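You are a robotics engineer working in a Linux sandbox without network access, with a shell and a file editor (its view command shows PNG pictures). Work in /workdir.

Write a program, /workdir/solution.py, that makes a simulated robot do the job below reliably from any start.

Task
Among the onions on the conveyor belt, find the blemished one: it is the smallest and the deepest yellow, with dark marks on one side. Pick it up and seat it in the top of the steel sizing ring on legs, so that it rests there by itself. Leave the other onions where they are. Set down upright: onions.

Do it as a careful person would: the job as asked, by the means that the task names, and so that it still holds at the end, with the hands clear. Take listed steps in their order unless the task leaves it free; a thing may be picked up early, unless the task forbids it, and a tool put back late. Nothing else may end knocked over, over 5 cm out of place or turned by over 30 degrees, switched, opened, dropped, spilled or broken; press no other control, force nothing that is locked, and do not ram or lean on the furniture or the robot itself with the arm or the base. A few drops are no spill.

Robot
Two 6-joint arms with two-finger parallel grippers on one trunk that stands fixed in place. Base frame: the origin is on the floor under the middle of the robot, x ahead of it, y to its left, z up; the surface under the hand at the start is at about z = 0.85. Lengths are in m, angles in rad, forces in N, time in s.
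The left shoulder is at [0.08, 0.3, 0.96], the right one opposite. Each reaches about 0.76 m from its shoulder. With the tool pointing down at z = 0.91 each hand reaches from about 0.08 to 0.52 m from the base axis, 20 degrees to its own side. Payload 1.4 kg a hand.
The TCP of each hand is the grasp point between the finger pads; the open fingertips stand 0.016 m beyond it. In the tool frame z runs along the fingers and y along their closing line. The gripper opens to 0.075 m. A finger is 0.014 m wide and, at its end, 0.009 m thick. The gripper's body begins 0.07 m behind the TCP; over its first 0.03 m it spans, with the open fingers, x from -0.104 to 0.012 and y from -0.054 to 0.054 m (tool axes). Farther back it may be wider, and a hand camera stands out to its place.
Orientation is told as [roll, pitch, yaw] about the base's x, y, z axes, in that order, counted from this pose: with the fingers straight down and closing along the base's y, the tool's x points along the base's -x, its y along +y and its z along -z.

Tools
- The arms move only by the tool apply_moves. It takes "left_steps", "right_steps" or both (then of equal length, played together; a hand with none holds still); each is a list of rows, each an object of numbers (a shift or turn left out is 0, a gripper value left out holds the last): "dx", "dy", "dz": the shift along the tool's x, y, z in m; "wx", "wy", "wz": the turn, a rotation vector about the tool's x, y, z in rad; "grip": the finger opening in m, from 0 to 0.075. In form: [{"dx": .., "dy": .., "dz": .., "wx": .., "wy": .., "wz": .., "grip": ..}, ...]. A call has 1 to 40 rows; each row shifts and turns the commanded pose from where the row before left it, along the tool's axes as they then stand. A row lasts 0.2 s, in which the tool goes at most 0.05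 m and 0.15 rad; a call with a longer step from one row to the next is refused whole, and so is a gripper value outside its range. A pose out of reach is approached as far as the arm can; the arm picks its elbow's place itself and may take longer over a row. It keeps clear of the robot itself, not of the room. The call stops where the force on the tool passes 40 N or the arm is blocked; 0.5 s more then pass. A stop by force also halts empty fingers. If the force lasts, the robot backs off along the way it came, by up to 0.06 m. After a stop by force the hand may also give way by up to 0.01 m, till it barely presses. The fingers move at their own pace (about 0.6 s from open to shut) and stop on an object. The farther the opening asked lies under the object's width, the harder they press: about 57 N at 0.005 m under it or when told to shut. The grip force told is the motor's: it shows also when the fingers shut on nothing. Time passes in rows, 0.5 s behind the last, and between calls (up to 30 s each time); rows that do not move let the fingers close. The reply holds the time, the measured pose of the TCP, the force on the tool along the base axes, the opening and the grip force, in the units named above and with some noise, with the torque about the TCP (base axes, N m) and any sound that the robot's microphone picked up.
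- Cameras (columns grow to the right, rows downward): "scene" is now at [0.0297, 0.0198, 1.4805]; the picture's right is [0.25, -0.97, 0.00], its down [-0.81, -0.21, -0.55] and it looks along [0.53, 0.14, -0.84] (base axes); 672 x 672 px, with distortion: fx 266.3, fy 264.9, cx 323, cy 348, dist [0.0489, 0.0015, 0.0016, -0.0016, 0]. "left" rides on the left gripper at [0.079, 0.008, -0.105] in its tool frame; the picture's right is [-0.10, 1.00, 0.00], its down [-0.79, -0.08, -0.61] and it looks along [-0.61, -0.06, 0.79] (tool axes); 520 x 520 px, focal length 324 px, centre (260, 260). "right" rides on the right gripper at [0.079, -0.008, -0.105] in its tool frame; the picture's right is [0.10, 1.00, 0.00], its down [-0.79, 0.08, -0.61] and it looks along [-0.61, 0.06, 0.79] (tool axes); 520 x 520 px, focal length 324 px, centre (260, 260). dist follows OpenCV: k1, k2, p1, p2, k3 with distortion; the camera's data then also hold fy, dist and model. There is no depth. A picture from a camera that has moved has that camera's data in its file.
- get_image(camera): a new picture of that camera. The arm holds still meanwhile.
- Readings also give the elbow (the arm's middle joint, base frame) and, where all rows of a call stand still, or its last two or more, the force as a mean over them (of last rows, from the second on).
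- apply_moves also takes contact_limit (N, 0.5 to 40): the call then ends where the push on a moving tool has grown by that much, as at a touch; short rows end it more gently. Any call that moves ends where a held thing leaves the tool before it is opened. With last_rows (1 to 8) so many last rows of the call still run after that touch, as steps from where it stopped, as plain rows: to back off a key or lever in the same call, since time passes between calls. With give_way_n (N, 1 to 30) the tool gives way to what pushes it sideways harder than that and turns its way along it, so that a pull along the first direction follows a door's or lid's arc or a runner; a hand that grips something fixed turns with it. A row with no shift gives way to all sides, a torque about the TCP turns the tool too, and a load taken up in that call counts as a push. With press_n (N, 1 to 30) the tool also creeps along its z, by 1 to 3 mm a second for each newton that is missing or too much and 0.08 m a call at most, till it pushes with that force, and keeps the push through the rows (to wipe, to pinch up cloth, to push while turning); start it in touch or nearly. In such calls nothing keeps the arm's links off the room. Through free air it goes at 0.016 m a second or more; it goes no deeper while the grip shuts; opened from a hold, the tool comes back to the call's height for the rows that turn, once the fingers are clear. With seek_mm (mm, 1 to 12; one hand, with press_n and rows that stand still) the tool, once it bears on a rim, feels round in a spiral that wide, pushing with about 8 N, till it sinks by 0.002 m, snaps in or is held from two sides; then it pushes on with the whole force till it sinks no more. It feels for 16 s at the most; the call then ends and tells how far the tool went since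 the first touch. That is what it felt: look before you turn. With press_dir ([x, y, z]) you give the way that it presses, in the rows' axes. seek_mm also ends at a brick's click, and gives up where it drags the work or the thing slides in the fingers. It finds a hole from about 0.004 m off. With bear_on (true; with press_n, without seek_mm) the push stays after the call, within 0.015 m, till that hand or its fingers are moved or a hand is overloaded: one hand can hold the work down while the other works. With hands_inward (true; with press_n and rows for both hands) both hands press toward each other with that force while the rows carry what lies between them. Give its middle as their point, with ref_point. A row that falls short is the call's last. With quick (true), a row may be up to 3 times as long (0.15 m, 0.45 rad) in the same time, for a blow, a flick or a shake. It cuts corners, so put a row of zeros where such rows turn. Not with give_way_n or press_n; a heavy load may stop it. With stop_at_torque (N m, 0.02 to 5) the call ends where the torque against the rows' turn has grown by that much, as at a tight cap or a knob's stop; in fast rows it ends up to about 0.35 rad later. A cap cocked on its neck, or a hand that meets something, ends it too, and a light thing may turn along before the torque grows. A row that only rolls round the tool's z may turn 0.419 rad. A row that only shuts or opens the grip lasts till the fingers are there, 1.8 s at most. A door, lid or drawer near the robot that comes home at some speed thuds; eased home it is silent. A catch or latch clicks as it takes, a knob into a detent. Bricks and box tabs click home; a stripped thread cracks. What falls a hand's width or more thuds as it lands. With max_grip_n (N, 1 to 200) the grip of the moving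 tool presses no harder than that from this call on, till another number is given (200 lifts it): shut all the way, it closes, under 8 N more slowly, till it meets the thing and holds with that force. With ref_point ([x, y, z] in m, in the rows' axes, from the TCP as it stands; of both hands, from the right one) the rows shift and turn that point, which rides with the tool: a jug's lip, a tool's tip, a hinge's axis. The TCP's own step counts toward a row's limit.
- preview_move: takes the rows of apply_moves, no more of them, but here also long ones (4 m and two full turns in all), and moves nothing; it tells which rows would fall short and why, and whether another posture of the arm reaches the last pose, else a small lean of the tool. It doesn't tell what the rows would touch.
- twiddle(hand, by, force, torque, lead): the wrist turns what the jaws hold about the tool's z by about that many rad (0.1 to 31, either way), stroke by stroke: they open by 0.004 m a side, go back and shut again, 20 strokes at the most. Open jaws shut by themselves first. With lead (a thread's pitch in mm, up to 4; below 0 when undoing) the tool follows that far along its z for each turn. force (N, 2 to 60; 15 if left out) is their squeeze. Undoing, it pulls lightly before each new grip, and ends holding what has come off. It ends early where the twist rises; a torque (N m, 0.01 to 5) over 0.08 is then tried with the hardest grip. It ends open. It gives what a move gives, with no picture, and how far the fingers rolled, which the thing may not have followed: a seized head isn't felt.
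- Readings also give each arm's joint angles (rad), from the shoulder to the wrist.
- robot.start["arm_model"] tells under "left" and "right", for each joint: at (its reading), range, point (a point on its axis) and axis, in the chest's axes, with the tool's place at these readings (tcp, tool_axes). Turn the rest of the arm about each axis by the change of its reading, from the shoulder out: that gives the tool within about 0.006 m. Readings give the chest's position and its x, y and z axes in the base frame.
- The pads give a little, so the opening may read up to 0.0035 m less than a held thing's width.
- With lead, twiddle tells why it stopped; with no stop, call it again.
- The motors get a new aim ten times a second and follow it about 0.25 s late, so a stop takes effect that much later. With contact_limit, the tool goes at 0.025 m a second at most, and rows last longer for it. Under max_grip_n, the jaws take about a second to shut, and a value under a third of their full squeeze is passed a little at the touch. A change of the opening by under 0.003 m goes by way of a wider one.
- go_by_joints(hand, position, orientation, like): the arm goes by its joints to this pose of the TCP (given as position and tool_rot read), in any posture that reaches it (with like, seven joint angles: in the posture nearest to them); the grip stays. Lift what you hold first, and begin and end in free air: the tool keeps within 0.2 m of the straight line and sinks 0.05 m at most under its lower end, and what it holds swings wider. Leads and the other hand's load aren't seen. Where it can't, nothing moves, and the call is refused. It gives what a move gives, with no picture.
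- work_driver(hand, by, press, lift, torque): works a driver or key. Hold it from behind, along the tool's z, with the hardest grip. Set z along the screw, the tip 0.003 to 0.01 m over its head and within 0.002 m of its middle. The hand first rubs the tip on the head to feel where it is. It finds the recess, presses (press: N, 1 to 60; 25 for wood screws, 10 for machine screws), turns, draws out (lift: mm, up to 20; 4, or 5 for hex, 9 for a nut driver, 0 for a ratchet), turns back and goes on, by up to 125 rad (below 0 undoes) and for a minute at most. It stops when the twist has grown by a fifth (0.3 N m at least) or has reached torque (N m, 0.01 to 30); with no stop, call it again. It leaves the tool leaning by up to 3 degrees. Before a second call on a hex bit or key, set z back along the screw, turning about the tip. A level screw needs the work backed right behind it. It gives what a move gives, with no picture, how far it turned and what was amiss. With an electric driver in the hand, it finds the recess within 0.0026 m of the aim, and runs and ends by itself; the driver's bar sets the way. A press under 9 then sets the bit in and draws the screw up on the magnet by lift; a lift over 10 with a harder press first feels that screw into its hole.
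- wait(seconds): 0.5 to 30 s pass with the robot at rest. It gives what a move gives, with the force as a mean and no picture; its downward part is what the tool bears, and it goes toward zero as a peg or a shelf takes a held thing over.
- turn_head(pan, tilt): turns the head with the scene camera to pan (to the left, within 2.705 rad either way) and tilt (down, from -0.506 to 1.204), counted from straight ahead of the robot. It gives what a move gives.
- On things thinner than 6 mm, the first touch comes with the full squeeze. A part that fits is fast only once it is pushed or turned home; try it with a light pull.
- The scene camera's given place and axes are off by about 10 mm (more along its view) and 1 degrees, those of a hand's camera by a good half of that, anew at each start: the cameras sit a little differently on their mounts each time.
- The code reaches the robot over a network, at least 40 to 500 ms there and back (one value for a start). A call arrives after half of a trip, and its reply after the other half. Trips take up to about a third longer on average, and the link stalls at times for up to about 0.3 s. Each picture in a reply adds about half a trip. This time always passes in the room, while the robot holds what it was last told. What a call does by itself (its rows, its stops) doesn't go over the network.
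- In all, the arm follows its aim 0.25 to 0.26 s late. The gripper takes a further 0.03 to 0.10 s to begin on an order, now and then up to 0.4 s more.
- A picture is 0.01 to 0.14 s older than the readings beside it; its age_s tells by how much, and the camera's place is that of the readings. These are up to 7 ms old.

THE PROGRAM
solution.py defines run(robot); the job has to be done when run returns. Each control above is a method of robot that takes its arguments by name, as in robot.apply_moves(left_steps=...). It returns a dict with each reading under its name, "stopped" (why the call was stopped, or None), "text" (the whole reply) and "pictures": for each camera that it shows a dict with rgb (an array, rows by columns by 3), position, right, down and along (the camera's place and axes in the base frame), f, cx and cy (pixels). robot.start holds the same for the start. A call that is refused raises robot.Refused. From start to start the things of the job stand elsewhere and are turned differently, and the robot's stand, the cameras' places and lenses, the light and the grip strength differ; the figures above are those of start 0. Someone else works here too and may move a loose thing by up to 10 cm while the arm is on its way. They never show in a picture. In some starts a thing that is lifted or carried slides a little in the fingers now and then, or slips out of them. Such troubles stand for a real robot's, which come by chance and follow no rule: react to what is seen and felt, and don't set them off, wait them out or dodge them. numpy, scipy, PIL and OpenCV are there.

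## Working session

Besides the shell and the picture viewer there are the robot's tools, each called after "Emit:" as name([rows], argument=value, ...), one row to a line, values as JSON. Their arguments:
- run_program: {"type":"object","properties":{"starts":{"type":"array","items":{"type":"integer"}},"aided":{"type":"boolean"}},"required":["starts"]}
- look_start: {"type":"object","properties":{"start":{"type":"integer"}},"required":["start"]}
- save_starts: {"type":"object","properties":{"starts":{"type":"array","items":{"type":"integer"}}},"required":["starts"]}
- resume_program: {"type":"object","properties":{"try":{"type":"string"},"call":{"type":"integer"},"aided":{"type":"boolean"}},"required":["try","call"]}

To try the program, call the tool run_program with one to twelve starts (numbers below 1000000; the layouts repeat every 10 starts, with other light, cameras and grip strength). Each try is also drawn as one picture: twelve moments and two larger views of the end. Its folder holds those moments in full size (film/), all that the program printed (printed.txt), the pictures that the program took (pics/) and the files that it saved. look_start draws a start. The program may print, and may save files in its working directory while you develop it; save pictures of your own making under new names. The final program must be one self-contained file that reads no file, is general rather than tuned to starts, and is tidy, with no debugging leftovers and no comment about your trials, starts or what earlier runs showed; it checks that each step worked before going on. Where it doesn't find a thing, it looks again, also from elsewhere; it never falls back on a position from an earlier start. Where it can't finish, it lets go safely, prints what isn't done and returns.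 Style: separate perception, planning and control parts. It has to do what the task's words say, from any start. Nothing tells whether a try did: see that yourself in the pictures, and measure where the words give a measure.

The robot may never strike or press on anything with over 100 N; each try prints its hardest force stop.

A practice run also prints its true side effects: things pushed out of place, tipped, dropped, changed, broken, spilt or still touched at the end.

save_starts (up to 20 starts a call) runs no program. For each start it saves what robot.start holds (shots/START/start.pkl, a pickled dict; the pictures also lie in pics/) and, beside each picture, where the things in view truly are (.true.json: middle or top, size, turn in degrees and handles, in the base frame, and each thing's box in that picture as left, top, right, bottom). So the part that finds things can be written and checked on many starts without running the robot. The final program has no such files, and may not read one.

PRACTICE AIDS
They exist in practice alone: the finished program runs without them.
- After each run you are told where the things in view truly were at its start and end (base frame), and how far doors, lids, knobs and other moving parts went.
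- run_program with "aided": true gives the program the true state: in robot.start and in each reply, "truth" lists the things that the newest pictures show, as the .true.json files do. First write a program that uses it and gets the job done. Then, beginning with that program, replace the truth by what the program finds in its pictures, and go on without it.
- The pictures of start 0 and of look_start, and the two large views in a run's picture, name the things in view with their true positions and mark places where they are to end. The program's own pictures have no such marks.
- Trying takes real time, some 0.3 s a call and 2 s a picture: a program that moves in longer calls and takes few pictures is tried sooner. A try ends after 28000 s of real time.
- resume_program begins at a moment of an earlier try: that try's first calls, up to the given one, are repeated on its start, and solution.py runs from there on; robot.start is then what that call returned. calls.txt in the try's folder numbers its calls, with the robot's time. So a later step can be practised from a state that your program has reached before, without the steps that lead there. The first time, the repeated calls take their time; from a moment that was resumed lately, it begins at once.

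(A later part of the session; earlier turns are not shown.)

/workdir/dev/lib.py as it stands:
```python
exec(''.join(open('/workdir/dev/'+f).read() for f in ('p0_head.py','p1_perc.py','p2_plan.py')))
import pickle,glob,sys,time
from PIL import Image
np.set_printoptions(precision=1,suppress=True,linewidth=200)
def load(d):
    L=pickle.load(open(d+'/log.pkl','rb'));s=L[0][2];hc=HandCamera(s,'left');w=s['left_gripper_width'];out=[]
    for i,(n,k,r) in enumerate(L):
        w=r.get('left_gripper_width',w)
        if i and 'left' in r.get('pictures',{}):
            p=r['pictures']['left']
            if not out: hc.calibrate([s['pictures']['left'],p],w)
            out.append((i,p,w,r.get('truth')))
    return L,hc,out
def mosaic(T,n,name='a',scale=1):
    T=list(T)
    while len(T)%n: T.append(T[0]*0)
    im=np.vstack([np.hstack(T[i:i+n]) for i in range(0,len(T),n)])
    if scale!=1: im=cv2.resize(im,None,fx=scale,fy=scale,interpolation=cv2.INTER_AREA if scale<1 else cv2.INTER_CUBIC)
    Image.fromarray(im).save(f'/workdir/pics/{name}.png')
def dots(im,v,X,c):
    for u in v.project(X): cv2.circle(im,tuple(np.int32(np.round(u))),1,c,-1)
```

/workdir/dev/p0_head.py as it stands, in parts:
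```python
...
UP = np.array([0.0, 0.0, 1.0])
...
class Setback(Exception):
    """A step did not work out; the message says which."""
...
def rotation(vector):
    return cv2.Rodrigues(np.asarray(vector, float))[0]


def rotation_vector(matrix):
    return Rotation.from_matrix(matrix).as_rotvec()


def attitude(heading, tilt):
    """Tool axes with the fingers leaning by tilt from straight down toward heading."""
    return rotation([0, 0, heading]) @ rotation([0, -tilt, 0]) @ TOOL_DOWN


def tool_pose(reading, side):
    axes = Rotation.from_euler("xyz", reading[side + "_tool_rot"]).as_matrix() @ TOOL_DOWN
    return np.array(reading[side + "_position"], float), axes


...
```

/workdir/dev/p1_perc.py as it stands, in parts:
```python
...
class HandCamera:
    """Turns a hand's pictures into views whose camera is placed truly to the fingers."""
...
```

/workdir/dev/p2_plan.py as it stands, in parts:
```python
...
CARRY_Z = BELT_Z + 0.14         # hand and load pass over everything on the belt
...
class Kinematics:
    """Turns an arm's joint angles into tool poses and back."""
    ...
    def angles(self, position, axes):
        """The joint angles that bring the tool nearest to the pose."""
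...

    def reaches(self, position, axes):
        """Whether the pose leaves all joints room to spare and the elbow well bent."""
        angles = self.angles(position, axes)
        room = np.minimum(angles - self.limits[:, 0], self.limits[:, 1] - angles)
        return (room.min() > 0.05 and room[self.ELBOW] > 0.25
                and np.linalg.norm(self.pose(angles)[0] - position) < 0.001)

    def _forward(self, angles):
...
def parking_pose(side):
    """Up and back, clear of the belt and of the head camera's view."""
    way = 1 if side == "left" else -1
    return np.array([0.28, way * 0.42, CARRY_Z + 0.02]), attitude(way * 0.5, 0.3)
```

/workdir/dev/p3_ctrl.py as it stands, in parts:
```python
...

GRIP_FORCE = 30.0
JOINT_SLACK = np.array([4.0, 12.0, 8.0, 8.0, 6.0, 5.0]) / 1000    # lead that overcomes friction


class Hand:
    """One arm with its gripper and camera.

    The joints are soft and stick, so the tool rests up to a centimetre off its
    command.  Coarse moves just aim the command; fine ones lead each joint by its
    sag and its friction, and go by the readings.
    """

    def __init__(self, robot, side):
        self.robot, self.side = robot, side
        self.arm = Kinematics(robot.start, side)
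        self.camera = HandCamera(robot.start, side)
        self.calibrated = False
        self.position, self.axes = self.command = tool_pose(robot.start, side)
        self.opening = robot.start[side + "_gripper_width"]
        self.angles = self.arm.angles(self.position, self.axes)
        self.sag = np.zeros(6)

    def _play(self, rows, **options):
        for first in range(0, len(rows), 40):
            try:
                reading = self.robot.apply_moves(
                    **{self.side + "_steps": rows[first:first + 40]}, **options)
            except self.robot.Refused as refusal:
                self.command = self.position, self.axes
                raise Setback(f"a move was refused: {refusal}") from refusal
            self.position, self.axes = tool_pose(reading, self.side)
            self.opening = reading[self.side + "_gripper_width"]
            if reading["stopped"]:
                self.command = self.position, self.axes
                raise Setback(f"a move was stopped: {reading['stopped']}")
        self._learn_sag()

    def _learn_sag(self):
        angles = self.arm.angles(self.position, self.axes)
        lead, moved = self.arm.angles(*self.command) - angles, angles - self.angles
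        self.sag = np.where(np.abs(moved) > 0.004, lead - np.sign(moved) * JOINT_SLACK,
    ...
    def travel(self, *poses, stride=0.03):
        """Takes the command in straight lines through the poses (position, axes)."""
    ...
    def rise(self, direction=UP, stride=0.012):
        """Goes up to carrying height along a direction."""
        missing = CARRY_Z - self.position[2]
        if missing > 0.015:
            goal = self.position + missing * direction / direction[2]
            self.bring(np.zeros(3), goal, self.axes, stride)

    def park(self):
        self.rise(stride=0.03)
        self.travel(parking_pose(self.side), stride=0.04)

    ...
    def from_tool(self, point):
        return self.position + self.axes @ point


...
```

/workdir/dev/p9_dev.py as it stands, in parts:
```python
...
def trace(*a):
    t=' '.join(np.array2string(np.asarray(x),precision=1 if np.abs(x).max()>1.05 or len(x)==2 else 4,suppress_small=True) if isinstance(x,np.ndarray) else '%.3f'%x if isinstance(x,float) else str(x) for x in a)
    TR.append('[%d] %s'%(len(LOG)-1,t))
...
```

```bash
cd /workdir/runs; for s in 6 1 4; do awk '/held/{exit} 1' 007_start$s/trace.txt | grep -v truth| cut -c1-130; done; cd ../dev; python3 t_joint.py 007_start6 007_start1 007_start9 | sed 's/| qread-qik.*dcmd/dcmd/'
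```

```text
[1]    bring err [ 0.1 -0.3  3.4] rot [ 0. -2.  0.]
[3]    bring err [-1.9  0.9  0.7] rot [-0. -0.  1.]
[6] plan Plan(side='left', tilt=np.float64(0.8726646259971648), pick_heading=np.float64(0.027972094118237145), place_heading=np.fl
[8] onion [0.6617 0.0855 0.8879] [-42.6 -16.8 143.6] 0.352 0.992
[10] onion [0.6632 0.081  0.887 ] [ 34.3  -5.5 102. ] 0.394 0.992
[11]    bring err [-0.9454  0.3034  0.9193] rot [-1.4  3.6  0.5]
[12] onion [0.6656 0.0835 0.8846] [22.5  2.1 65.3] 0.448 0.952
[13]    bring err [ 0.387  -0.0218  0.2381] rot [-1.9 -2.4 -2.3]
[14] onion [0.6667 0.0835 0.8838] [14.2 -0.1 38.8] 0.469 0.920
[15]    bring err [-1.4  0.2 -0.1] rot [-1.9 -0.4  0.7]
[16] onion [0.6677 0.0835 0.8825] [ 4.7 -0.5 21.3] 0.453 0.789
[17]    bring err [ 2.6 -1.   0.6] rot [-4.3 -5.5  1.7]
[18]    bring err [-0.9 -0.3 -3.5] rot [3.1 5.7 1.8]
[19]    bring err [-0.5  0.1 -2.8] rot [ 4.4  5.8 -5.6]
[20] onion [0.6692 0.0835 0.8834] [-4.6 -0.2  4. ] 0.431 0.919
[21]    bring err [-2.1  0.9 -1.4] rot [ 6.9  7.8 -2.6]
[22]    bring err [ 3.6 -2.5  6.2] rot [ -9.4 -21.7   2.7]
[23]    bring err [-5.2  2.9 -8.2] rot [11.8 24.9  2.4]
[24]    bring err [ 4.2 -1.9 10.2] rot [-10.8 -19.7  -1.9]
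[1]    bring err [-2.3  0.   2.2] rot [-0. -4.  1.]
[3]    bring err [-0.2  0.3  0.8] rot [ 0.  2. -1.]
[6] plan Plan(side='left', tilt=np.float64(0.6981317007977318), pick_heading=np.float64(-0.19970833393031795), place_heading=np.fl
[8] onion [0.5976 0.1392 0.8889] [-47.8  -1.4 146.5] 0.327 0.920
[10] onion [0.5976 0.1299 0.8883] [ 27.8  -9.8 107.4] 0.247 0.943
[11]    bring err [-0.2 -0.2 -1.7] rot [0.8 4.  0.7]
[12] onion [0.5964 0.1311 0.8872] [18.2  1.4 60.9] 0.306 0.912
[13]    bring err [1.1 1.1 2.3] rot [-2.5 -4.5 -2.6]
[14] onion [0.5974 0.1339 0.8864] [12.5  2.  40.5] 0.366 0.923
[15]    bring err [-2.5  1.4 -2.7] rot [ 1.4  7.  -3.3]
[16]    bring err [-0.4143 -0.8062  0.3438] rot [ 0.4 -2.   3.4]
[17] onion [0.5975 0.1326 0.8864] [ 3.3 -0.6 19.7] 0.409 0.901
[18]    bring err [3.1 1.4 4.8] rot [ -0.9 -16.    1.7]
[19]    bring err [-1.2 -1.4 -1.9] rot [ 0.1  8.3 -2.6]
[20] onion [0.5959 0.1322 0.8867] [-2.8  0.7  2.3] 0.428 0.755
[21]    bring err [ 1.6  2.  -1.8] rot [ 3.  -0.5  7.3]
[22]    bring err [-0.7471 -0.9265 -0.7039] rot [-1.6  3.5 -1.2]
[1]    bring err [-1.3  0.3  0.9] rot [-0.  5. -0.]
[3]    bring err [-1.2  0.3  0.8] rot [2. 5. 1.]
[6] plan Plan(side='left', tilt=np.float64(0.767944870877505), pick_heading=np.float64(-1.0705446251078832), place_heading=np.floa
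[8] onion [0.5783 0.1628 0.8813] [-39.5  11.  146. ] 0.360 0.980
[10] onion [0.5824 0.1675 0.884 ] [ 36.3   8.3 102. ] 0.225 0.992
[11]    bring err [ 0.8466  0.1188 -0.0241] rot [-3.6 -6.   0. ]
[12] onion [0.5819 0.1659 0.8836] [19.9 -1.5 62.9] 0.335 0.977
[13]    bring err [ 0.8 -1.1  0.2] rot [-0.4 -3.5 -3.7]
[14] onion [0.5825 0.1662 0.883 ] [12.9  1.4 38.2] 0.399 0.972
[15]    bring err [-0.309   0.4458  0.9237] rot [ 4.5 -0.   2.6]
[16] onion [0.583  0.1667 0.883 ] [ 4.8  1.2 20.8] 0.395 0.895
[17]    bring err [-0.4216  0.1349 -0.4397] rot [-3.2  5.6  3.3]
[18] onion [0.5837 0.1659 0.8819] [-1.1  1.3  6.9] 0.400 0.841
[19]    bring err [ 0.4438 -0.3403 -0.4674] rot [ 1.7 -3.2 -1. ]
007_start6 [-0.   0.4  1.2  1.5  1.6 -0. ] [0.3977, 0.3007, 0.9934]
 2 dq -489.2 -606.7  613.2 -293.5   15.4    9.6  | e   -5.4  -10.9    9.1   -7.2   -8.2   -4.2 dcmd [-116.9  119.    14.2] dpos [-117.   119.5   16.4]
 7 dq  811.4 1007.4 -1226.1    1.8   -6.4    2.6  | e    4.0   28.0  -44.7   24.7   -2.0   -7.1 dcmd [ 285.4 -288.2  -20. ] dpos [ 283.9 -285.9  -17.6]
 9 dq  135.3 -100.4  383.0 -572.7  358.8  312.3  | e    1.1  -14.5    8.1   -8.3    1.9    4.7 dcmd [ 42.4 -47.8  -4.7] dpos [ 43.5 -49.9 -13.1]
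11 dq  -12.2   99.2  -24.7  -89.0   -9.3   -2.5  | e   -6.5   11.8   -6.0  -15.9   -8.2   -7.6 dcmd [ 27.   -2.5 -44.3] dpos [ 22.   -4.  -35.5]
13 dq  -16.4   69.1  -19.3  -60.8  -12.5  -15.5  | e   -5.7   13.6  -10.1  -10.1   -5.5   -5.9 dcmd [ 14.7   2.8 -25.6] dpos [ 15.3   2.5 -25.3]
15 dq   -7.1   54.4  -26.1  -27.3   -3.6   -2.3  | e   -6.0   22.2  -26.9   -1.4   -5.2   -7.9 dcmd [  9.8   0.4 -18.9] dpos [  8.6   0.5 -18.9]
17 dq   -6.9   69.5  -72.2   -4.3   -4.5   -4.2  | e   -5.6   12.0   -8.5   -3.6   -5.2  -10.1 dcmd [  8.9   0.1 -14.6] dpos [ 11.8  -1.  -13.8]
18 dq    2.0   -4.7   18.1   -0.2    3.1   -0.2  | e   -2.3  -17.5    7.8   -5.6   -1.1  -12.2 dcmd [-4.9 -0.2  8.2] dpos [-3.5  0.7 -4.1]
19 dq   -1.9   -1.2   -0.1   -0.6   -6.0   -7.7  | e   -4.4  -21.9    1.7   -6.9   -2.0   -6.6 dcmd [2.5 0.6 6. ] dpos [0.4 0.4 0.7]
21 dq   -0.3    1.1  -12.7   14.7    3.1    0.8  | e   -3.5    5.2  -14.6    3.8    9.3    7.4 dcmd [-0.3  1.6 -9.3] dpos [0.  0.7 2.3]
22 dq    1.5    1.2  -13.8  -18.6    2.8    7.3  | e   -4.4    7.1   -7.3    1.2   -1.5    4.2 dcmd [ 4.3 -3.8  3.5] dpos [ 5.6 -3.3  7.5]
23 dq   -2.4    1.6   24.6   24.2   -1.3   -2.5  | e   -5.0    6.5   -8.6    6.4   -4.1   -6.6 dcmd [ -9.3   5.9 -14.1] dpos [ -8.7   5.3 -14.2]
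24 dq   -0.3   -1.4  -41.7   -7.2   -5.4   -1.0  | e    0.0   -1.5   -0.2  -13.2   -0.8   -3.2 dcmd [10.6 -8.3 22.8] dpos [ 9.3 -4.7 18.2]
25 dq    2.6    0.9   -5.4   -7.4    4.4   -2.5  | e   -2.6   -2.4    5.2   -5.8   -5.2   -0.7 dcmd [0. 0. 0.] dpos [ 1.8 -1.7  2.8]
27 dq   40.5 -247.7  124.7  183.0   13.6   27.7  | e    0.6  -18.2  -14.0   -6.0   10.1    1.4 dcmd [-53.4  -1.6  90.8] dpos [-55.9  -0.8  73.8]
29 dq   93.3  -96.6   64.8    3.2 -315.5 -287.8  | e    4.6  -26.6   -5.8  -13.4   -4.2   -7.8 dcmd [-56.5 -82.1  26.1] dpos [-53.8 -78.5  23.9]
31 dq    4.3  -28.5   60.0  -75.6   -5.3  -12.8  | e    3.7  -31.6   15.6  -40.0   -4.1   -3.5 dcmd [ 2.3 -4.3  2. ] dpos [ 1.3 -4.1  3.4]
33 dq   -2.4  -12.5   97.7  -83.1    0.6    5.6  | e    0.4  -30.9    9.6  -38.4    3.1    5.4 dcmd [  1.    4.1 -18. ] dpos [ -1.4   2.3 -19.8]
35 dq   -1.4    1.5   44.8  -50.5   -6.5   -2.3  | e   -1.4   -4.3    5.7  -36.7    0.3   -5.1 dcmd [  2.1  -0.2 -25.1] dpos [  0.5  -0.5 -11.3]
37 dq    1.7    0.8   22.3  -28.8   13.4    1.0  | e   -0.3   -0.6    0.3  -28.8    3.2   -2.9 dcmd [ 0.9  0.6 -6.1] dpos [ 1.3  0.6 -5. ]
39 dq    1.0    3.2   12.5  -10.9  -11.8   -0.5  | e   -4.8    1.9   -1.0  -28.7   -6.0   -4.8 dcmd [-0.9 -1.  -6.2] dpos [-1.8 -1.9 -5.2]
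40 dq   -1.7    4.0   -3.6    0.8   10.2    0.2  | e   -5.2    0.5  -12.1  -20.8   -1.5   -3.8 dcmd [3.1 2.4 3.2] dpos [ 1.9  2.  -0.9]
42 dq   -1.7    0.2   -5.9   -3.4   -2.6   -0.0  | e   -3.6    0.2   -6.2  -17.4    1.1   -3.8 dcmd [0. 0. 0.] dpos [ 1.9 -0.5  2.8]
44 dq    1.8   -7.7 -114.4  100.1    2.9    0.6  | e   -3.0  -19.0   -3.5    1.7   -7.0   -2.5 dcmd [-2.6 -1.2 42.3] dpos [ 2.6 -2.3 35.5]
46 dq -214659.6 37127.3 -11504.1 -103557.5 -40881.7 -348725.8  | e 5230.7 7334.6 8811.8 122923.2 4449.4 141390.6 dcmd [-287.3  423.     2. ] dpos [-287.6  420.8   13.9]
007_start1 [ 0.   0.4  1.3  1.4  1.6 -0. ] [0.3957, 0.2994, 0.9922]
 2 dq -504.1 -590.5  579.0 -269.4   -2.8   11.6  | e   -1.4  -12.3   17.5  -15.2   -4.1   -7.1 dcmd [-117.3  120.6   14.2] dpos [-115.2  120.9   19.4]
 7 dq  785.4  559.6 -506.6 -266.1   -0.8    2.4  | e   -0.1   16.8   -9.0   -4.8   -3.4   -9.7 dcmd [ 213.5 -247.9  -20. ] dpos [ 209.6 -247.1  -17.7]
 9 dq   27.1  105.6  -57.9 -231.3   71.0   77.0  | e    0.1    7.5   -2.6  -13.1   -0.7    1.3 dcmd [ 62.6 -24.5  -2.9] dpos [ 62.7 -24.3  -5.6]
11 dq   15.8   97.1   22.2 -122.3    9.3   14.2  | e   -0.4    3.9   14.5  -14.8   -1.1   -0.0 dcmd [ 15.  -12.5 -47.2] dpos [ 18.6 -14.  -42.8]
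13 dq   -8.4   38.7   23.9  -72.4   -7.8   -8.8  | e   -4.7    6.8   16.2  -14.1   -8.4   -5.8 dcmd [  8.7   2.3 -22.7] dpos [  9.3   0.7 -20.4]
15 dq   -6.4   44.8   18.4  -51.6   -4.5   -5.6  | e   -2.9   10.9    2.0  -10.8   -0.1   -2.3 dcmd [  7.2   1.1 -21.6] dpos [  4.8   1.6 -24.3]
16 dq    4.6    2.0  -11.3    1.0    8.6    7.5  | e    2.1   13.0  -16.9    7.5    7.2    3.6 dcmd [ 2.5 -4.2  6.7] dpos [ 2.1 -2.2  3. ]
18 dq   -4.7   34.1  -11.9  -36.5   -1.7   -7.0  | e   -2.0   18.8  -15.6    0.1   -7.0   -2.6 dcmd [  9.9  -0.2 -12.5] dpos [ 9.1 -0.2 -9.5]
19 dq    5.5   10.8   -3.4   16.4   -4.2    5.2  | e    3.6   13.9    2.2    8.4   -4.9    5.9 dcmd [-11.3  -3.8 -11.3] dpos [-4.3 -2.8 -6.6]
21 dq   -3.4   -4.8   10.4  -12.8    8.4    1.4  | e    1.3  -16.2    5.4   -5.4    1.9   -0.7 dcmd [ 6.   4.2 17. ] dpos [1.2 3.  0.4]
22 dq    4.1   -5.0    2.6    4.7   -7.2    0.2  | e    2.4  -17.3    6.0    8.2   -8.1   -4.5 dcmd [-5.7 -3.9 -0.2] dpos [-2.3 -2.9  1.1]
23 dq   -0.4    0.4   -2.1    5.3   -5.2   -3.1  | e    2.7  -17.7    8.1    2.9   -2.9   -1.4 dcmd [0. 0. 0.] dpos [-0.7 -0.3 -0.1]
25 dq   10.5 -219.6  -36.0  275.5    8.0   11.2  | e    3.3  -15.2  -28.1    0.7    8.5    1.4 dcmd [-37.6   9.4 106.2] dpos [-44.4  10.   94.4]
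27 dq  189.0   -5.6  -21.5   37.3  -65.2  -83.0  | e   -0.6  -12.6   -9.3  -18.3   -2.6   -7.0 dcmd [-45.2 -93.3  -0.1] dpos [-45.3 -92.8   6.1]
29 dq    4.2  -16.4   81.1  -92.5   10.3    0.5  | e    3.4  -24.7    0.2  -28.0    2.3   -2.9 dcmd [ 1.  -2.8 -7.3] dpos [  1.9  -1.6 -11.1]
30 dq    6.5  -15.6   -5.5    3.9  -11.4    0.1  | e    1.0  -21.3  -16.8   -9.5   -5.5   -4.3 dcmd [-3.1 -4.2 11.7] dpos [-2.6 -4.5  9.2]
32 dq   -0.1    1.4   60.0  -58.2    6.7    4.5  | e   -0.2  -10.6    0.8  -23.8    6.2   -0.2 dcmd [  1.2   3.2 -26.1] dpos [ -0.1   1.2 -16. ]
34 dq  -11.2    5.3   48.6  -52.0   -8.4  -12.4  | e   -0.3    0.0    2.2  -22.6   -1.3   -4.9 dcmd [  1.4   3.7 -20.4] dpos [  2.2   4.3 -14.4]
35 dq    6.4   -2.0    2.8    7.3    3.7    3.5  | e    7.9  -24.6   -1.2  -16.0   11.5    7.0 dcmd [-5.2 -3.2 11.7] dpos [-3.3 -1.3 -0.9]
37 dq   -0.1    1.5   22.8  -41.3   -0.3    5.0  | e    4.8    0.0   -2.0  -19.5    9.0    3.7 dcmd [  4.2  -1.2 -15.5] dpos [ 2.7 -1.8 -4.2]
38 dq    0.4   -0.6   -0.0   16.7    5.2   -6.4  | e    4.7   -6.7  -22.3   -7.8    4.6   -3.0 dcmd [-0.7  1.1  7.7] dpos [-2.6  2.6 -1.7]
39 dq   -0.3    0.2   -9.2   -7.1   -9.2    8.7  | e    4.3   -3.1  -17.3  -20.9   -2.3    1.5 dcmd [ 3.1 -5.1  2.3] dpos [ 2.4 -3.4  4.2]
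40 dq    1.8   -1.1    7.2   13.0    8.9  -11.4  | e    3.1   -3.0   -3.5  -15.1    5.9   -2.5 dcmd [-6.1  7.3 -9.8] dpos [-3.4  3.2 -3.7]
42 dq   -3.1    2.1    7.2  -40.5   -9.8    6.4  | e    2.6    2.9    3.0  -19.5   -0.1    7.0 dcmd [ 4.5 -4.3 -3.5] dpos [ 5.7 -3.7  1.2]
43 dq    6.0    0.4    2.8    7.1   18.1   -0.6  | e    2.8    5.4    6.7    1.0   -0.3    1.0 dcmd [-6.4  3.9 -7.2] dpos [-1.9  1.1 -2.1]
44 dq   -8.4   -0.3    3.8   -4.7  -15.6    0.5  | e   -1.2    8.2    6.6   10.2   -8.9    2.1 dcmd [-0.6  2.9 -3.1] dpos [ 0.9  1.4 -0.7]
45 dq    3.7    0.4   -3.3   19.9    3.5   -0.0  | e    7.2   10.6    1.7   15.5    3.0    1.0 dcmd [-4.7 -1.3 -1.2] dpos [-3.6  0.6 -1.4]
47 dq    3.2    3.7   -1.6   16.9    1.8    0.4  | e    4.0    6.9    3.2   -1.5    1.2    0.5 dcmd [0. 0. 0.] dpos [-3.5  0.5 -3.2]
49 dq    3.9  -11.0 -170.5  167.5   -1.8   -0.3  | e    2.3  -13.2   -2.7    5.7   -0.8   -1.2 dcmd [ 1.1 -2.6 59.6] dpos [ 1.3 -3.4 48.6]
51 dq -1038.0 -645.8  558.3  474.3  -13.2  -19.7  | e    5.2    7.5  -13.7    7.2   -1.3    2.1 dcmd [-215.4  376.3    9.9] dpos [-219.1  376.5   14.7]
007_start9 [ 0.   0.4  1.3  1.5  1.6 -0. ] [0.3972, 0.2968, 0.9924]
 2 dq -497.8 -607.1  608.4 -287.3   15.1   12.8  | e   -8.1   -4.7    2.2   -4.5   -7.0   -6.8 dcmd [-117.1  122.8   14.2] dpos [-117.  122.   17.]
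 7 dq  536.8  947.9 -1102.1 -113.8   -2.4   -2.7  | e    2.9   20.7  -26.6   16.9   -4.6   -4.2 dcmd [ 316.6 -145.8  -20. ] dpos [ 315.5 -142.4  -16. ]
 9 dq   -9.0  -79.9  443.3 -824.4  -85.1  -56.3  | e   -7.4  -10.8    5.3  -17.3  -11.9   -1.3 dcmd [85.2 -5.  -1.6] dpos [ 84.5  -9.9 -12.4]
11 dq  -18.8  156.4 -104.7  -86.7  -24.1   -2.8  | e   -6.1   18.0  -20.1    0.2   -8.4   -5.0 dcmd [ 36.    7.3 -45. ] dpos [ 34.1   7.2 -35. ]
13 dq    5.6   94.0  -77.2  -10.1    6.4   -2.3  | e    1.5   16.7  -19.2    6.3    4.1   -3.6 dcmd [ 12.5  -5.8 -25.9] dpos [ 13.9  -2.8 -24.8]
15 dq    7.5   81.7  -82.0   11.1    3.1    2.7  | e    4.2   12.1   -9.4    4.8   10.6    8.3 dcmd [  8.3  -6.1 -21.1] dpos [ 10.1  -4.9 -19.9]
17 dq    5.9   52.9  -53.6  -16.0   11.5    3.5  | e    4.6   14.8  -11.8   -0.5    8.8   10.0 dcmd [10.5 -3.4 -8.7] dpos [ 9.6 -2.6 -8.9]
19 dq    2.4   -0.7   15.9   13.0   -0.9    7.4  | e    1.9  -12.2   -2.3    7.7   -1.1    4.6 dcmd [-6.6 -1.4  3.6] dpos [-5.3 -1.9 -8.8]
20 dq   -1.6    2.9  -23.8   -1.5    4.8   -7.1  | e   -1.2  -18.0   -1.0  -14.6   -3.1   -3.8 dcmd [ 8.5  4.1 16.3] dpos [4.9 2.  8.6]
21 dq    0.3   -8.8   40.8  -24.3  -15.4    3.5  | e    1.6  -15.2   -8.5    3.3   -4.7    3.7 dcmd [-5.4 -5.3 -9.4] dpos [-3.9 -2.8 -7.3]
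22 dq    0.5    0.7  -44.0   31.9    8.3   -4.2  | e    0.4   11.0   -4.1    5.4    9.3   -0.8 dcmd [ 1.   4.5 -7.2] dpos [ 3.7  1.1 12.7]
23 dq    1.0    0.5    1.0    1.1    8.1   -0.3  | e   -0.6   10.5   -5.1    4.3    1.2   -0.6 dcmd [0. 0. 0.] dpos [-0.3  0.7 -1. ]
25 dq  -10.2 -358.7  309.5   93.3  -15.2   -3.0  | e   -5.6  -25.5   -0.3  -13.4   -7.7   -3.5 dcmd [-62.9   8.2 101.2] dpos [-65.    6.5  77.5]
27 dq  496.3 -482.7  625.7 -135.7  105.9   63.8  | e    2.0  -20.8    1.8  -28.3    3.7    0.1 dcmd [-184.3 -224.4   16.1] dpos [-185.3 -220.    19.7]
29 dq  -21.5   17.2   12.5  -70.8  -19.0  -16.0  | e   -3.3    5.8   -8.1  -27.1   -3.7   -4.3 dcmd [15.7  2.9 -9.6] dpos [12.3  2.8 -0.9]
31 dq   -0.8   19.1   29.8  -47.0    4.4    3.1  | e   -5.4    2.7    4.7  -44.9   -2.8    5.5 dcmd [  1.7   1.1 -14.1] dpos [  1.5   0.3 -13.5]
33 dq   -0.5   -2.3   78.5  -86.2   -9.3   -0.7  | e   -7.2   -7.9   -5.5  -35.1  -10.3    0.2 dcmd [-4.9  1.1 -8.3] dpos [ -5.4   1.5 -16.1]
35 dq   -5.3    4.2    6.0  -20.2    1.7   -0.0  | e   -3.3    9.2   -7.2  -28.2    4.6    1.9 dcmd [ 2.7  2.4 -9.9] dpos [ 2.9  1.8 -0.8]
36 dq    6.8    9.1   -4.7   14.6    4.5    1.3  | e    1.4    6.6  -18.8  -19.8    2.9    0.7 dcmd [-2.1 -5.1 -0.7] dpos [-2.3 -1.9 -5.2]
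37 dq   -6.1   -1.5   -2.9   -4.6   -3.9   -1.0  | e   -3.9  -18.5    3.2  -38.9   -5.8   -1.4 dcmd [0.7 4.1 9.6] dpos [2.5 1.5 2.8]
38 dq    5.8    0.4    9.7  -11.1    3.0   -0.6  | e    1.1  -14.4   -0.5  -30.9    2.2    1.7 dcmd [-2.7 -2.9 -4.2] dpos [-1.8 -1.8 -2.2]
40 dq   -5.9    1.7    8.1  -17.8   -4.3    1.6  | e   -4.0    9.8   -0.6  -24.3   -1.7    1.6 dcmd [  1.9   3.8 -14.1] dpos [ 1.7  1.6 -0.9]
41 dq    9.0    1.5   -4.4    6.8   12.0   -0.0  | e   -2.1   12.5   -4.6   -8.5    1.9   -2.4 dcmd [-2.6 -1.8 -2.9] dpos [-1.2 -2.3 -0.2]
42 dq   -6.4   -0.1    8.1  -12.9  -12.0   -1.6  | e   -9.9   15.4    7.7   -4.6   -6.6   -0.7 dcmd [-1.6  5.2 -8.1] dpos [ 0.6  1.2 -0.9]
43 dq   -0.2    1.4   -6.7   11.3    1.6    0.9  | e   -4.9   16.8   -5.4   12.8    7.3    2.5 dcmd [ 0.5 -0.3  1.5] dpos [0.1 0.3 0. ]
45 dq    0.3   -1.1   -0.3    0.4   -1.8    0.2  | e   -5.2   17.9   -5.1   12.4    9.1    2.4 dcmd [0. 0. 0.] dpos [-0.2 -0.4  0.6]
47 dq   -8.1  -35.6  -82.3  137.0   -3.9   -0.7  | e   -2.1  -11.7  -11.5    5.6   -3.0    0.9 dcmd [ 0.2 -0.2 45.4] dpos [ 0.   4.  26.8]
49 dq -986.3 -431.8    5.9 1158.8   13.3   12.9  | e   -5.7    6.6   -4.0   -0.6    1.4   -8.3 dcmd [-228.9  362.6   17.1] dpos [-227.6  360.    27.1]
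```

```bash
cd /workdir/dev; cat > x_joint.py <<'E'
def run(robot):
    import pickle
    h=Hand(robot,'left');out=[]
    h.rise()
    for pose in ((np.array([.53,.30,.99]),attitude(0,.75)),(np.array([.73,.30,.99]),attitude(0,.95))):
        h.travel(pose)
        q0=h.arm.angles(*h.command)
        for j in range(5):
            for n,a in [(4,a) for a in (10,20,30,36,30,24,18,12,6,0,-6,-12,-18,-24,-30,-36,-30,-24,-18,-12,-6,0)]:
                a=a*(0.5 if j in(0,4) else 1)
                q=q0.copy();q[j]+=a/1000
                qa=h.arm.angles(*h.command)
                h.travel(*[h.arm.pose(qa+(q-qa)*(k+1)/n) for k in range(n)])
                out.append((pose[0][0],j,a,(h.angles-q0)*1e3))
    pickle.dump(out,open('x.pkl','wb'))
E
cat p0_head.py p1_perc.py p2_plan.py p3_ctrl.py x_joint.py p9_dev.py > ../solution.py
```

```text
(no output)
```

Emit:
run_program(starts=[6,9], aided=true)

```text
start 6: the program ran to its end; ended at 318 s after 223 calls; force stops 0; side effects: none; picture: runs/008_start6/film.png
truly, at the start (base frame, m): blemished onion middle [0.671, 0.081, 0.882], turned -91.0 degrees; small sizing ring top [0.56, 0.0, 0.915], turned 0.0 degrees; onion middle [0.624, -0.34, 0.883], turned 0.0 degrees; onion middle [0.678, 0.17, 0.885], turned 0.0 degrees; small sizing ring middle [0.561, -0.014, 0.886], turned 0.0 degrees; onion middle [0.766, -0.354, 0.886], turned 0.0 degrees; onion middle [0.758, -0.433, 0.881], turned 0.0 degrees; onion middle [0.809, 0.123, 0.881], turned 0.0 degrees
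truly, at the end (base frame, m): blemished onion middle [0.671, 0.081, 0.882], turned -91.0 degrees; small sizing ring top [0.56, 0.0, 0.915], turned 0.0 degrees; onion middle [0.678, 0.17, 0.885], turned 0.0 degrees; onion middle [0.809, 0.123, 0.881], turned 0.0 degrees; onion middle [0.624, -0.34, 0.883], turned 0.0 degrees; onion middle [0.765, 0.024, 0.887], turned 0.0 degrees; small sizing ring middle [0.561, -0.014, 0.886], turned 0.0 degrees; onion middle [0.766, -0.354, 0.886], turned 0.0 degrees; onion middle [0.758, -0.433, 0.881], turned 0.0 degrees

start 9: the program ran to its end; ended at 340 s after 223 calls; force stops 0; side effects: none; picture: runs/008_start9/film.png
truly, at the start (base frame, m): blemished onion middle [0.75, 0.263, 0.882], turned -151.0 degrees; small sizing ring top [0.51, 0.05, 0.915], turned 0.0 degrees; onion middle [0.574, -0.29, 0.883], turned 0.0 degrees; onion middle [0.628, 0.22, 0.885], turned 0.0 degrees; small sizing ring middle [0.511, 0.036, 0.886], turned 0.0 degrees; onion middle [0.716, -0.304, 0.886], turned 0.0 degrees; onion middle [0.708, -0.383, 0.881], turned 0.0 degrees; onion middle [0.759, 0.173, 0.881], turned 0.0 degrees; onion middle [0.715, 0.074, 0.887], turned 0.0 degrees
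truly, at the end (base frame, m): blemished onion middle [0.75, 0.263, 0.882], turned -151.0 degrees; small sizing ring top [0.51, 0.05, 0.915], turned 0.0 degrees; onion middle [0.628, 0.22, 0.885], turned 0.0 degrees; onion middle [0.759, 0.173, 0.881], turned 0.0 degrees; onion middle [0.574, -0.29, 0.883], turned 0.0 degrees; onion middle [0.715, 0.074, 0.887], turned 0.0 degrees; onion middle [0.716, -0.304, 0.886], turned 0.0 degrees; onion middle [0.708, -0.383, 0.881], turned 0.0 degrees; small sizing ring middle [0.511, 0.036, 0.886], turned 0.0 degrees
```

```bash
cd /workdir/dev; cat > t_x.py <<'E'
import pickle,numpy as np,sys
try:
    import matplotlib; matplotlib.use('Agg'); import matplotlib.pyplot as plt
except Exception as e: plt=None; print(e)
np.set_printoptions(precision=0,suppress=True,linewidth=220)
for d in sys.argv[1:]:
    X=pickle.load(open(f'/workdir/runs/{d}/x.pkl','rb'))
    for p in (.53,.73):
        for j in range(5):
            r=[x for x in X if x[0]==p and x[1]==j]
            if j in (0,1) and p==.53: print('cmd   ',' '.join('%4.0f'%x[2] for x in r))
            print(p,j,' '.join('%4.0f'%(x[3][j]) for x in r))
E
python3 t_x.py 008_start6 008_start9
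```

```text
No module named 'matplotlib'
cmd       5   10   15   18   15   12    9    6    3    0   -3   -6   -9  -12  -15  -18  -15  -12   -9   -6   -3    0
0.53 0    1    8    9   16   14   12   10    9    7    2    0   -4   -8  -12  -15  -16  -14  -12  -12  -11   -8   -4
cmd      10   20   30   36   30   24   18   12    6    0   -6  -12  -18  -24  -30  -36  -30  -24  -18  -12   -6    0
0.53 1    7   13   19   24   26   28   28   22   21   13    7    3   -4  -11  -24  -26  -25  -25  -25  -18  -11   -9
0.53 2   20   19   29   41   40   30   27   26   23   22   18   11    5   -1   -9   -9   -9  -10    1   -0   12   19
0.53 3  -10    7   14   21   15   16    8    9   -1   -3  -13  -14  -25  -33  -45  -46  -46  -42  -43  -25  -26  -18
0.53 4   -1    4   11   11   12   11   11   11    0    0    0   -0   -5   -4  -13  -13  -12  -12  -12  -13   -5   -4
0.73 0    0    0    1    3    2    3    1    0   -1   -3   -5   -6   -7  -10  -10  -11  -11  -10   -9   -8   -7   -5
0.73 1 -157 -148 -151 -151 -138 -153 -163 -159 -153 -160 -169 -168 -167 -174 -173 -176 -190 -181 -182 -185 -184 -173
0.73 2  236  249  239  216  240  242  242  281  254  239  250  250  256  285  277  255  273  251  231  248  262  269
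0.73 3 -161 -156 -157 -164 -151 -160 -143 -154 -139 -131 -139 -149 -128 -149 -150 -145 -171 -152 -153 -145 -155 -175
0.73 4  -16  -17  -17  -12  -13  -15  -14  -14  -14  -14  -17  -17  -16  -17  -18  -17  -18  -17  -17  -17  -17  -17
cmd       5   10   15   18   15   12    9    6    3    0   -3   -6   -9  -12  -15  -18  -15  -12   -9   -6   -3    0
0.53 0    6    9   14   15   14   12   10   10    5    3    1   -3   -7  -12  -15  -17  -16  -14  -12  -12   -8   -4
cmd      10   20   30   36   30   24   18   12    6    0   -6  -12  -18  -24  -30  -36  -30  -24  -18  -12   -6    0
0.53 1    6    8   25   29   29   28   28   26   19   18    8   -5   -5  -14  -15  -25  -26  -25  -24  -19  -14  -12
0.53 2   14   23   32   41   39   34   32   24   20   15   13    6    2    1   -5  -10   -8   -7   -4    3    7    9
0.53 3  -12    3   12   15   14   12    1    2   -9  -12  -17  -22  -28  -27  -37  -51  -50  -49  -44  -30  -31  -22
0.53 4   -2    2    9   10   10   10   10   11    2    2    2    2   -2   -8   -9   -9   -9   -9   -9   -9  -10   -9
0.73 0    1    4   10   13   13   10    7    8    7    2   -3   -6   -9  -12  -14  -17  -17  -15  -13  -12  -10   -8
0.73 1  -76  -72  -65  -57  -57  -58  -56  -59  -65  -68  -71  -88  -92 -107 -109 -115 -118 -119 -119 -117 -112  -89
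0.73 2  193  187  202  217  182  191  182  182  164  173  162  149  172  146  138  163  167  155  177  149  169  175
0.73 3  -92  -75  -56  -64  -63  -70  -76  -65  -80  -64  -82 -105 -102 -104 -102 -106 -111 -113 -110 -105 -101  -87
0.73 4   -3    4    6    6    5    5    7    7   -1   -2   -1   -7   -7  -10  -10  -10  -10  -11  -11  -11   -5   -7
```

```bash
cd /workdir/dev; python3 - <<'E'
s=open('p3_ctrl.py').read()
a=s.index('GRIP_FORCE = 30.0'); b=s.index('    def park(self)')
s=s[:a]+'''GRIP_FORCE = 30.0
JOINT_SLACK = np.array([2.0, 8.0, 5.0, 5.0, 4.0, 4.0]) / 1000     # lead that overcomes friction


class Hand:
    """One arm with its gripper and camera.

    The joints are soft and stick, so the tool rests up to a centimetre off its
    command.  Coarse moves just aim the command; fine ones go by the readings and
    take up each joint's slack.
    """

    def __init__(self, robot, side):
        self.robot, self.side = robot, side
        self.arm = Kinematics(robot.start, side)
        self.camera = HandCamera(robot.start, side)
        self.calibrated = False
        self.position, self.axes = self.command = tool_pose(robot.start, side)
        self.opening = robot.start[side + "_gripper_width"]
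        self.lead = np.zeros(6)     # of each joint's command, within its slack

    def _play(self, rows, **options):
        for first in range(0, len(rows), 40):
            try:
                reading = self.robot.apply_moves(
                    **{self.side + "_steps": rows[first:first + 40]}, **options)
            except self.robot.Refused as refusal:
                self.command = self.position, self.axes
                raise Setback(f"a move was refused: {refusal}") from refusal
            self.position, self.axes = tool_pose(reading, self.side)
            self.opening = reading[self.side + "_gripper_width"]
            if reading["stopped"]:
                self.command = self.position, self.axes
                raise Setback(f"a move was stopped: {reading['stopped']}")

    def travel(self, goal, goal_axes, stride=0.03):
        """Takes the command to a pose in a straight line, starting and ending gently."""
        position, axes = self.command
        turn = rotation_vector(axes.T @ goal_axes)
        count = 3 + int(max(np.linalg.norm(goal - position) / stride, np.linalg.norm(turn) / 0.1))
        shares = np.r_[0.5, np.ones(count - 2), 0.5] / (count - 1)
        rows = []
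        for share in shares:
            step = share * np.r_[(goal - position) @ axes, turn]
            rows.append(dict(zip(("dx", "dy", "dz", "wx", "wy", "wz"), map(float, step))))
            axes = axes @ rotation(share * turn)
        change = self.arm.angles(goal, goal_axes) - self.arm.angles(*self.command)
        self.lead = np.clip(self.lead + change, -JOINT_SLACK, JOINT_SLACK)
        self.command = goal, goal_axes
        self._play(rows)

    def _turn_joints(self, change, stride):
        slack = np.where(change != 0, np.sign(change) * JOINT_SLACK - self.lead, 0)
        self.travel(*self.arm.pose(self.arm.angles(*self.command) + change + slack), stride)

    def bring(self, point, goal, axes, stride=0.008):
        """Brings a point of the tool frame to the goal, and the tool to the given axes."""
        self._turn_joints(self.arm.angles(goal - axes @ point, axes)
                          - self.arm.angles(self.position, self.axes), stride)
        trace("   bring err", (self.from_tool(point) - goal) * 1e3, "rot", rotation_vector(self.axes @ axes.T) * 1e3)

    def nudge(self, way):
        """Shifts the tool by a few millimetres; the wrist and any joint not needed stay stuck."""
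        levers = self.arm.levers(self.position, self.axes)
        change = np.linalg.solve(levers, way)
        change[np.abs(change) * np.linalg.norm(levers, axis=0) < 0.0007] = 0
        self._turn_joints(np.r_[change, 0, 0, 0], 0.004)

    def settle(self, point, goal, across, upward):
        """Nudges a point of the tool frame to the goal; whether it got within the tolerances."""
        for tries_left in range(8, -1, -1):
            miss = goal - self.from_tool(point)
            trace("   miss", miss * 1e3)
            if np.linalg.norm(miss[:2]) < across and abs(miss[2]) < upward:
                return True
            if tries_left:
                self.nudge(0.8 * miss)
        return False

    def rise(self, direction=UP, stride=0.012):
        """Goes up to carrying height along a direction."""
        missing = CARRY_Z - self.position[2]
        if missing > 0.015:
            goal = self.position + missing * direction / direction[2]
            self.bring(np.zeros(3), goal, self.axes, stride)

'''+s[b:]
s=s.replace("self.travel(parking_pose(self.side), stride=0.04)","self.travel(*parking_pose(self.side), stride=0.04)")
open('p3_ctrl.py','w').write(s)
s=open('p2_plan.py').read()
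s=s.replace('''    def reaches(self, position, axes):''','''    def levers(self, position, axes):
        """As columns, how the first three joints each shift the tool in this pose."""
        return self._forward(self.angles(position, axes))[2][:3, :3]

    def reaches(self, position, axes):''')
open('p2_plan.py','w').write(s)
E
cat > x_servo.py <<'E'
def run(robot):
    global JOINT_SLACK
    import pickle
    h=Hand(robot,'left');out=[];rng=np.random.default_rng(0);S0=JOINT_SLACK.copy()
    h.rise()
    for k,pose in enumerate(((np.array([.53,.30,.96]),attitude(0,.75)),(np.array([.72,.34,.93]),attitude(0.06,1.0)))):
        h.travel(pose[0]+[0,0,.03],pose[1]);h.travel(*pose)
        for f in (1.0,1.5,0.5):
            JOINT_SLACK=S0*f
            for t in range(8):
                goal=pose[0]+rng.normal(size=3)*0.002
                e=[goal-h.position]
                for it in range(4):
                    h.nudge(0.8*(goal-h.position));e.append(goal-h.position)
                out.append((k,f,np.array(e)*1e3))
    pickle.dump(out,open('x.pkl','wb'))
E
cat p0_head.py p1_perc.py p2_plan.py p3_ctrl.py x_servo.py p9_dev.py > ../solution.py
```

```text
(no output)
```

Emit:
run_program(starts=[6,8], aided=true)

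```text
start 6: the program ran to its end; ended at 280 s after 197 calls; force stops 0; side effects: none; picture: runs/009_start6/film.png
truly, at the start (base frame, m): blemished onion middle [0.671, 0.081, 0.882], turned -91.0 degrees; small sizing ring top [0.56, 0.0, 0.915], turned 0.0 degrees; onion middle [0.624, -0.34, 0.883], turned 0.0 degrees; onion middle [0.678, 0.17, 0.885], turned 0.0 degrees; small sizing ring middle [0.561, -0.014, 0.886], turned 0.0 degrees; onion middle [0.766, -0.354, 0.886], turned 0.0 degrees; onion middle [0.758, -0.433, 0.881], turned 0.0 degrees; onion middle [0.809, 0.123, 0.881], turned 0.0 degrees
truly, at the end (base frame, m): blemished onion middle [0.671, 0.081, 0.882], turned -91.0 degrees; small sizing ring top [0.56, 0.0, 0.915], turned 0.0 degrees; onion middle [0.678, 0.17, 0.885], turned 0.0 degrees; onion middle [0.624, -0.34, 0.883], turned 0.0 degrees; onion middle [0.809, 0.123, 0.881], turned 0.0 degrees; onion middle [0.765, 0.024, 0.887], turned 0.0 degrees; small sizing ring middle [0.561, -0.014, 0.886], turned 0.0 degrees; onion middle [0.766, -0.354, 0.886], turned 0.0 degrees; onion middle [0.758, -0.433, 0.881], turned 0.0 degrees

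start 8: the program ran to its end; ended at 356 s after 197 calls; force stops 0; side effects: none; picture: runs/009_start8/film.png
truly, at the start (base frame, m): blemished onion middle [0.531, 0.12, 0.882], turned 78.0 degrees; small sizing ring top [0.51, 0.0, 0.915], turned 0.0 degrees; onion middle [0.574, -0.34, 0.883], turned 0.0 degrees; onion middle [0.628, 0.17, 0.885], turned 0.0 degrees; small sizing ring middle [0.511, -0.014, 0.886], turned 0.0 degrees; onion middle [0.716, -0.354, 0.886], turned 0.0 degrees; onion middle [0.759, 0.123, 0.881], turned 0.0 degrees; onion middle [0.715, 0.024, 0.887], turned 0.0 degrees
truly, at the end (base frame, m): blemished onion middle [0.531, 0.12, 0.882], turned 78.0 degrees; small sizing ring top [0.51, 0.0, 0.915], turned 0.0 degrees; onion middle [0.574, -0.34, 0.883], turned 0.0 degrees; onion middle [0.628, 0.17, 0.885], turned 0.0 degrees; onion middle [0.759, 0.123, 0.881], turned 0.0 degrees; small sizing ring middle [0.511, -0.014, 0.886], turned 0.0 degrees; onion middle [0.716, -0.354, 0.886], turned 0.0 degrees; onion middle [0.715, 0.024, 0.887], turned 0.0 degrees
```

```bash
cd /workdir/dev; cat > t_x.py <<'E'
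import pickle,numpy as np,sys
np.set_printoptions(precision=1,suppress=True,linewidth=220)
for d in sys.argv[1:]:
    X=pickle.load(open(f'/workdir/runs/{d}/x.pkl','rb'))
    for k in (0,1):
        for f in (.5,1,1.5):
            E=np.array([x[2] for x in X if x[0]==k and x[1]==f])
            print(d,k,f,'rms',*[np.sqrt((E[:,i]**2).mean(0)) for i in range(5)],'max',np.abs(E[:,1:]).max((0,1)))
E
python3 t_x.py 009_start6 009_start8
```

```text
009_start6 0 0.5 rms [4.6 2.3 3.3] [2.1 1.2 3.6] [0.6 0.8 1.9] [0.6 0.7 1.1] [0.6 0.4 0.8] max [4.  1.7 6.6]
009_start6 0 1 rms [2.7 2.7 1.5] [1.8 0.9 0.7] [0.7 0.6 1.5] [0.3 0.5 0.9] [0.2 0.6 1.1] max [4.5 1.8 3.3]
009_start6 0 1.5 rms [3.5 1.6 1.7] [1.2 0.9 1.6] [1.9 0.7 2.6] [1.6 0.5 1.2] [1.1 0.7 1.4] max [5.  1.4 6.6]
009_start6 1 0.5 rms [3.6 2.1 1.7] [1.7 1.1 5.4] [0.9 0.5 4.8] [0.7 0.5 2.4] [0.5 0.5 1.2] max [ 3.2  1.9 10.6]
009_start6 1 1 rms [2.5 3.4 3.7] [1.3 1.1 4.1] [0.8 0.4 3.8] [1.  0.5 2.7] [0.7 0.3 2.9] max [2.3 2.  7. ]
009_start6 1 1.5 rms [3.5 2.9 6. ] [1.2 0.8 5.2] [1.2 0.7 3.3] [2.  0.7 4.8] [1.7 1.1 3.8] max [3.6 2.3 9.8]
009_start8 0 0.5 rms [4.6 1.9 2.7] [2.4 1.  3.3] [1.3 0.7 1.8] [0.5 0.5 0.8] [0.7 0.5 0.6] max [4.2 1.7 5.5]
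009_start8 0 1 rms [2.6 2.6 2.1] [1.9 0.9 0.9] [0.8 0.6 1. ] [0.9 0.6 0.5] [0.5 0.5 0.6] max [4.5 1.4 2.3]
009_start8 0 1.5 rms [2.4 2.1 2.2] [1.4 0.9 2.2] [1.1 0.6 2.1] [1.2 0.9 1.7] [0.8 0.7 2.4] max [2.7 1.8 4.3]
009_start8 1 0.5 rms [4.2 2.1 3.3] [1.1 1.2 5.9] [0.5 0.6 3.7] [0.4 1.  3. ] [0.7 0.6 2.5] max [ 2.2  2.6 11.8]
009_start8 1 1 rms [3.3 3.3 3.8] [1.  1.3 5.2] [0.7 0.7 3.5] [0.4 0.7 2. ] [0.5 0.3 2.3] max [1.9 2.7 9.6]
009_start8 1 1.5 rms [2.8 2.1 3.7] [1.3 1.2 5.1] [1.2 0.8 3.6] [1.2 1.2 2.7] [1.1 0.7 2.2] max [2.3 2.4 8.8]
```

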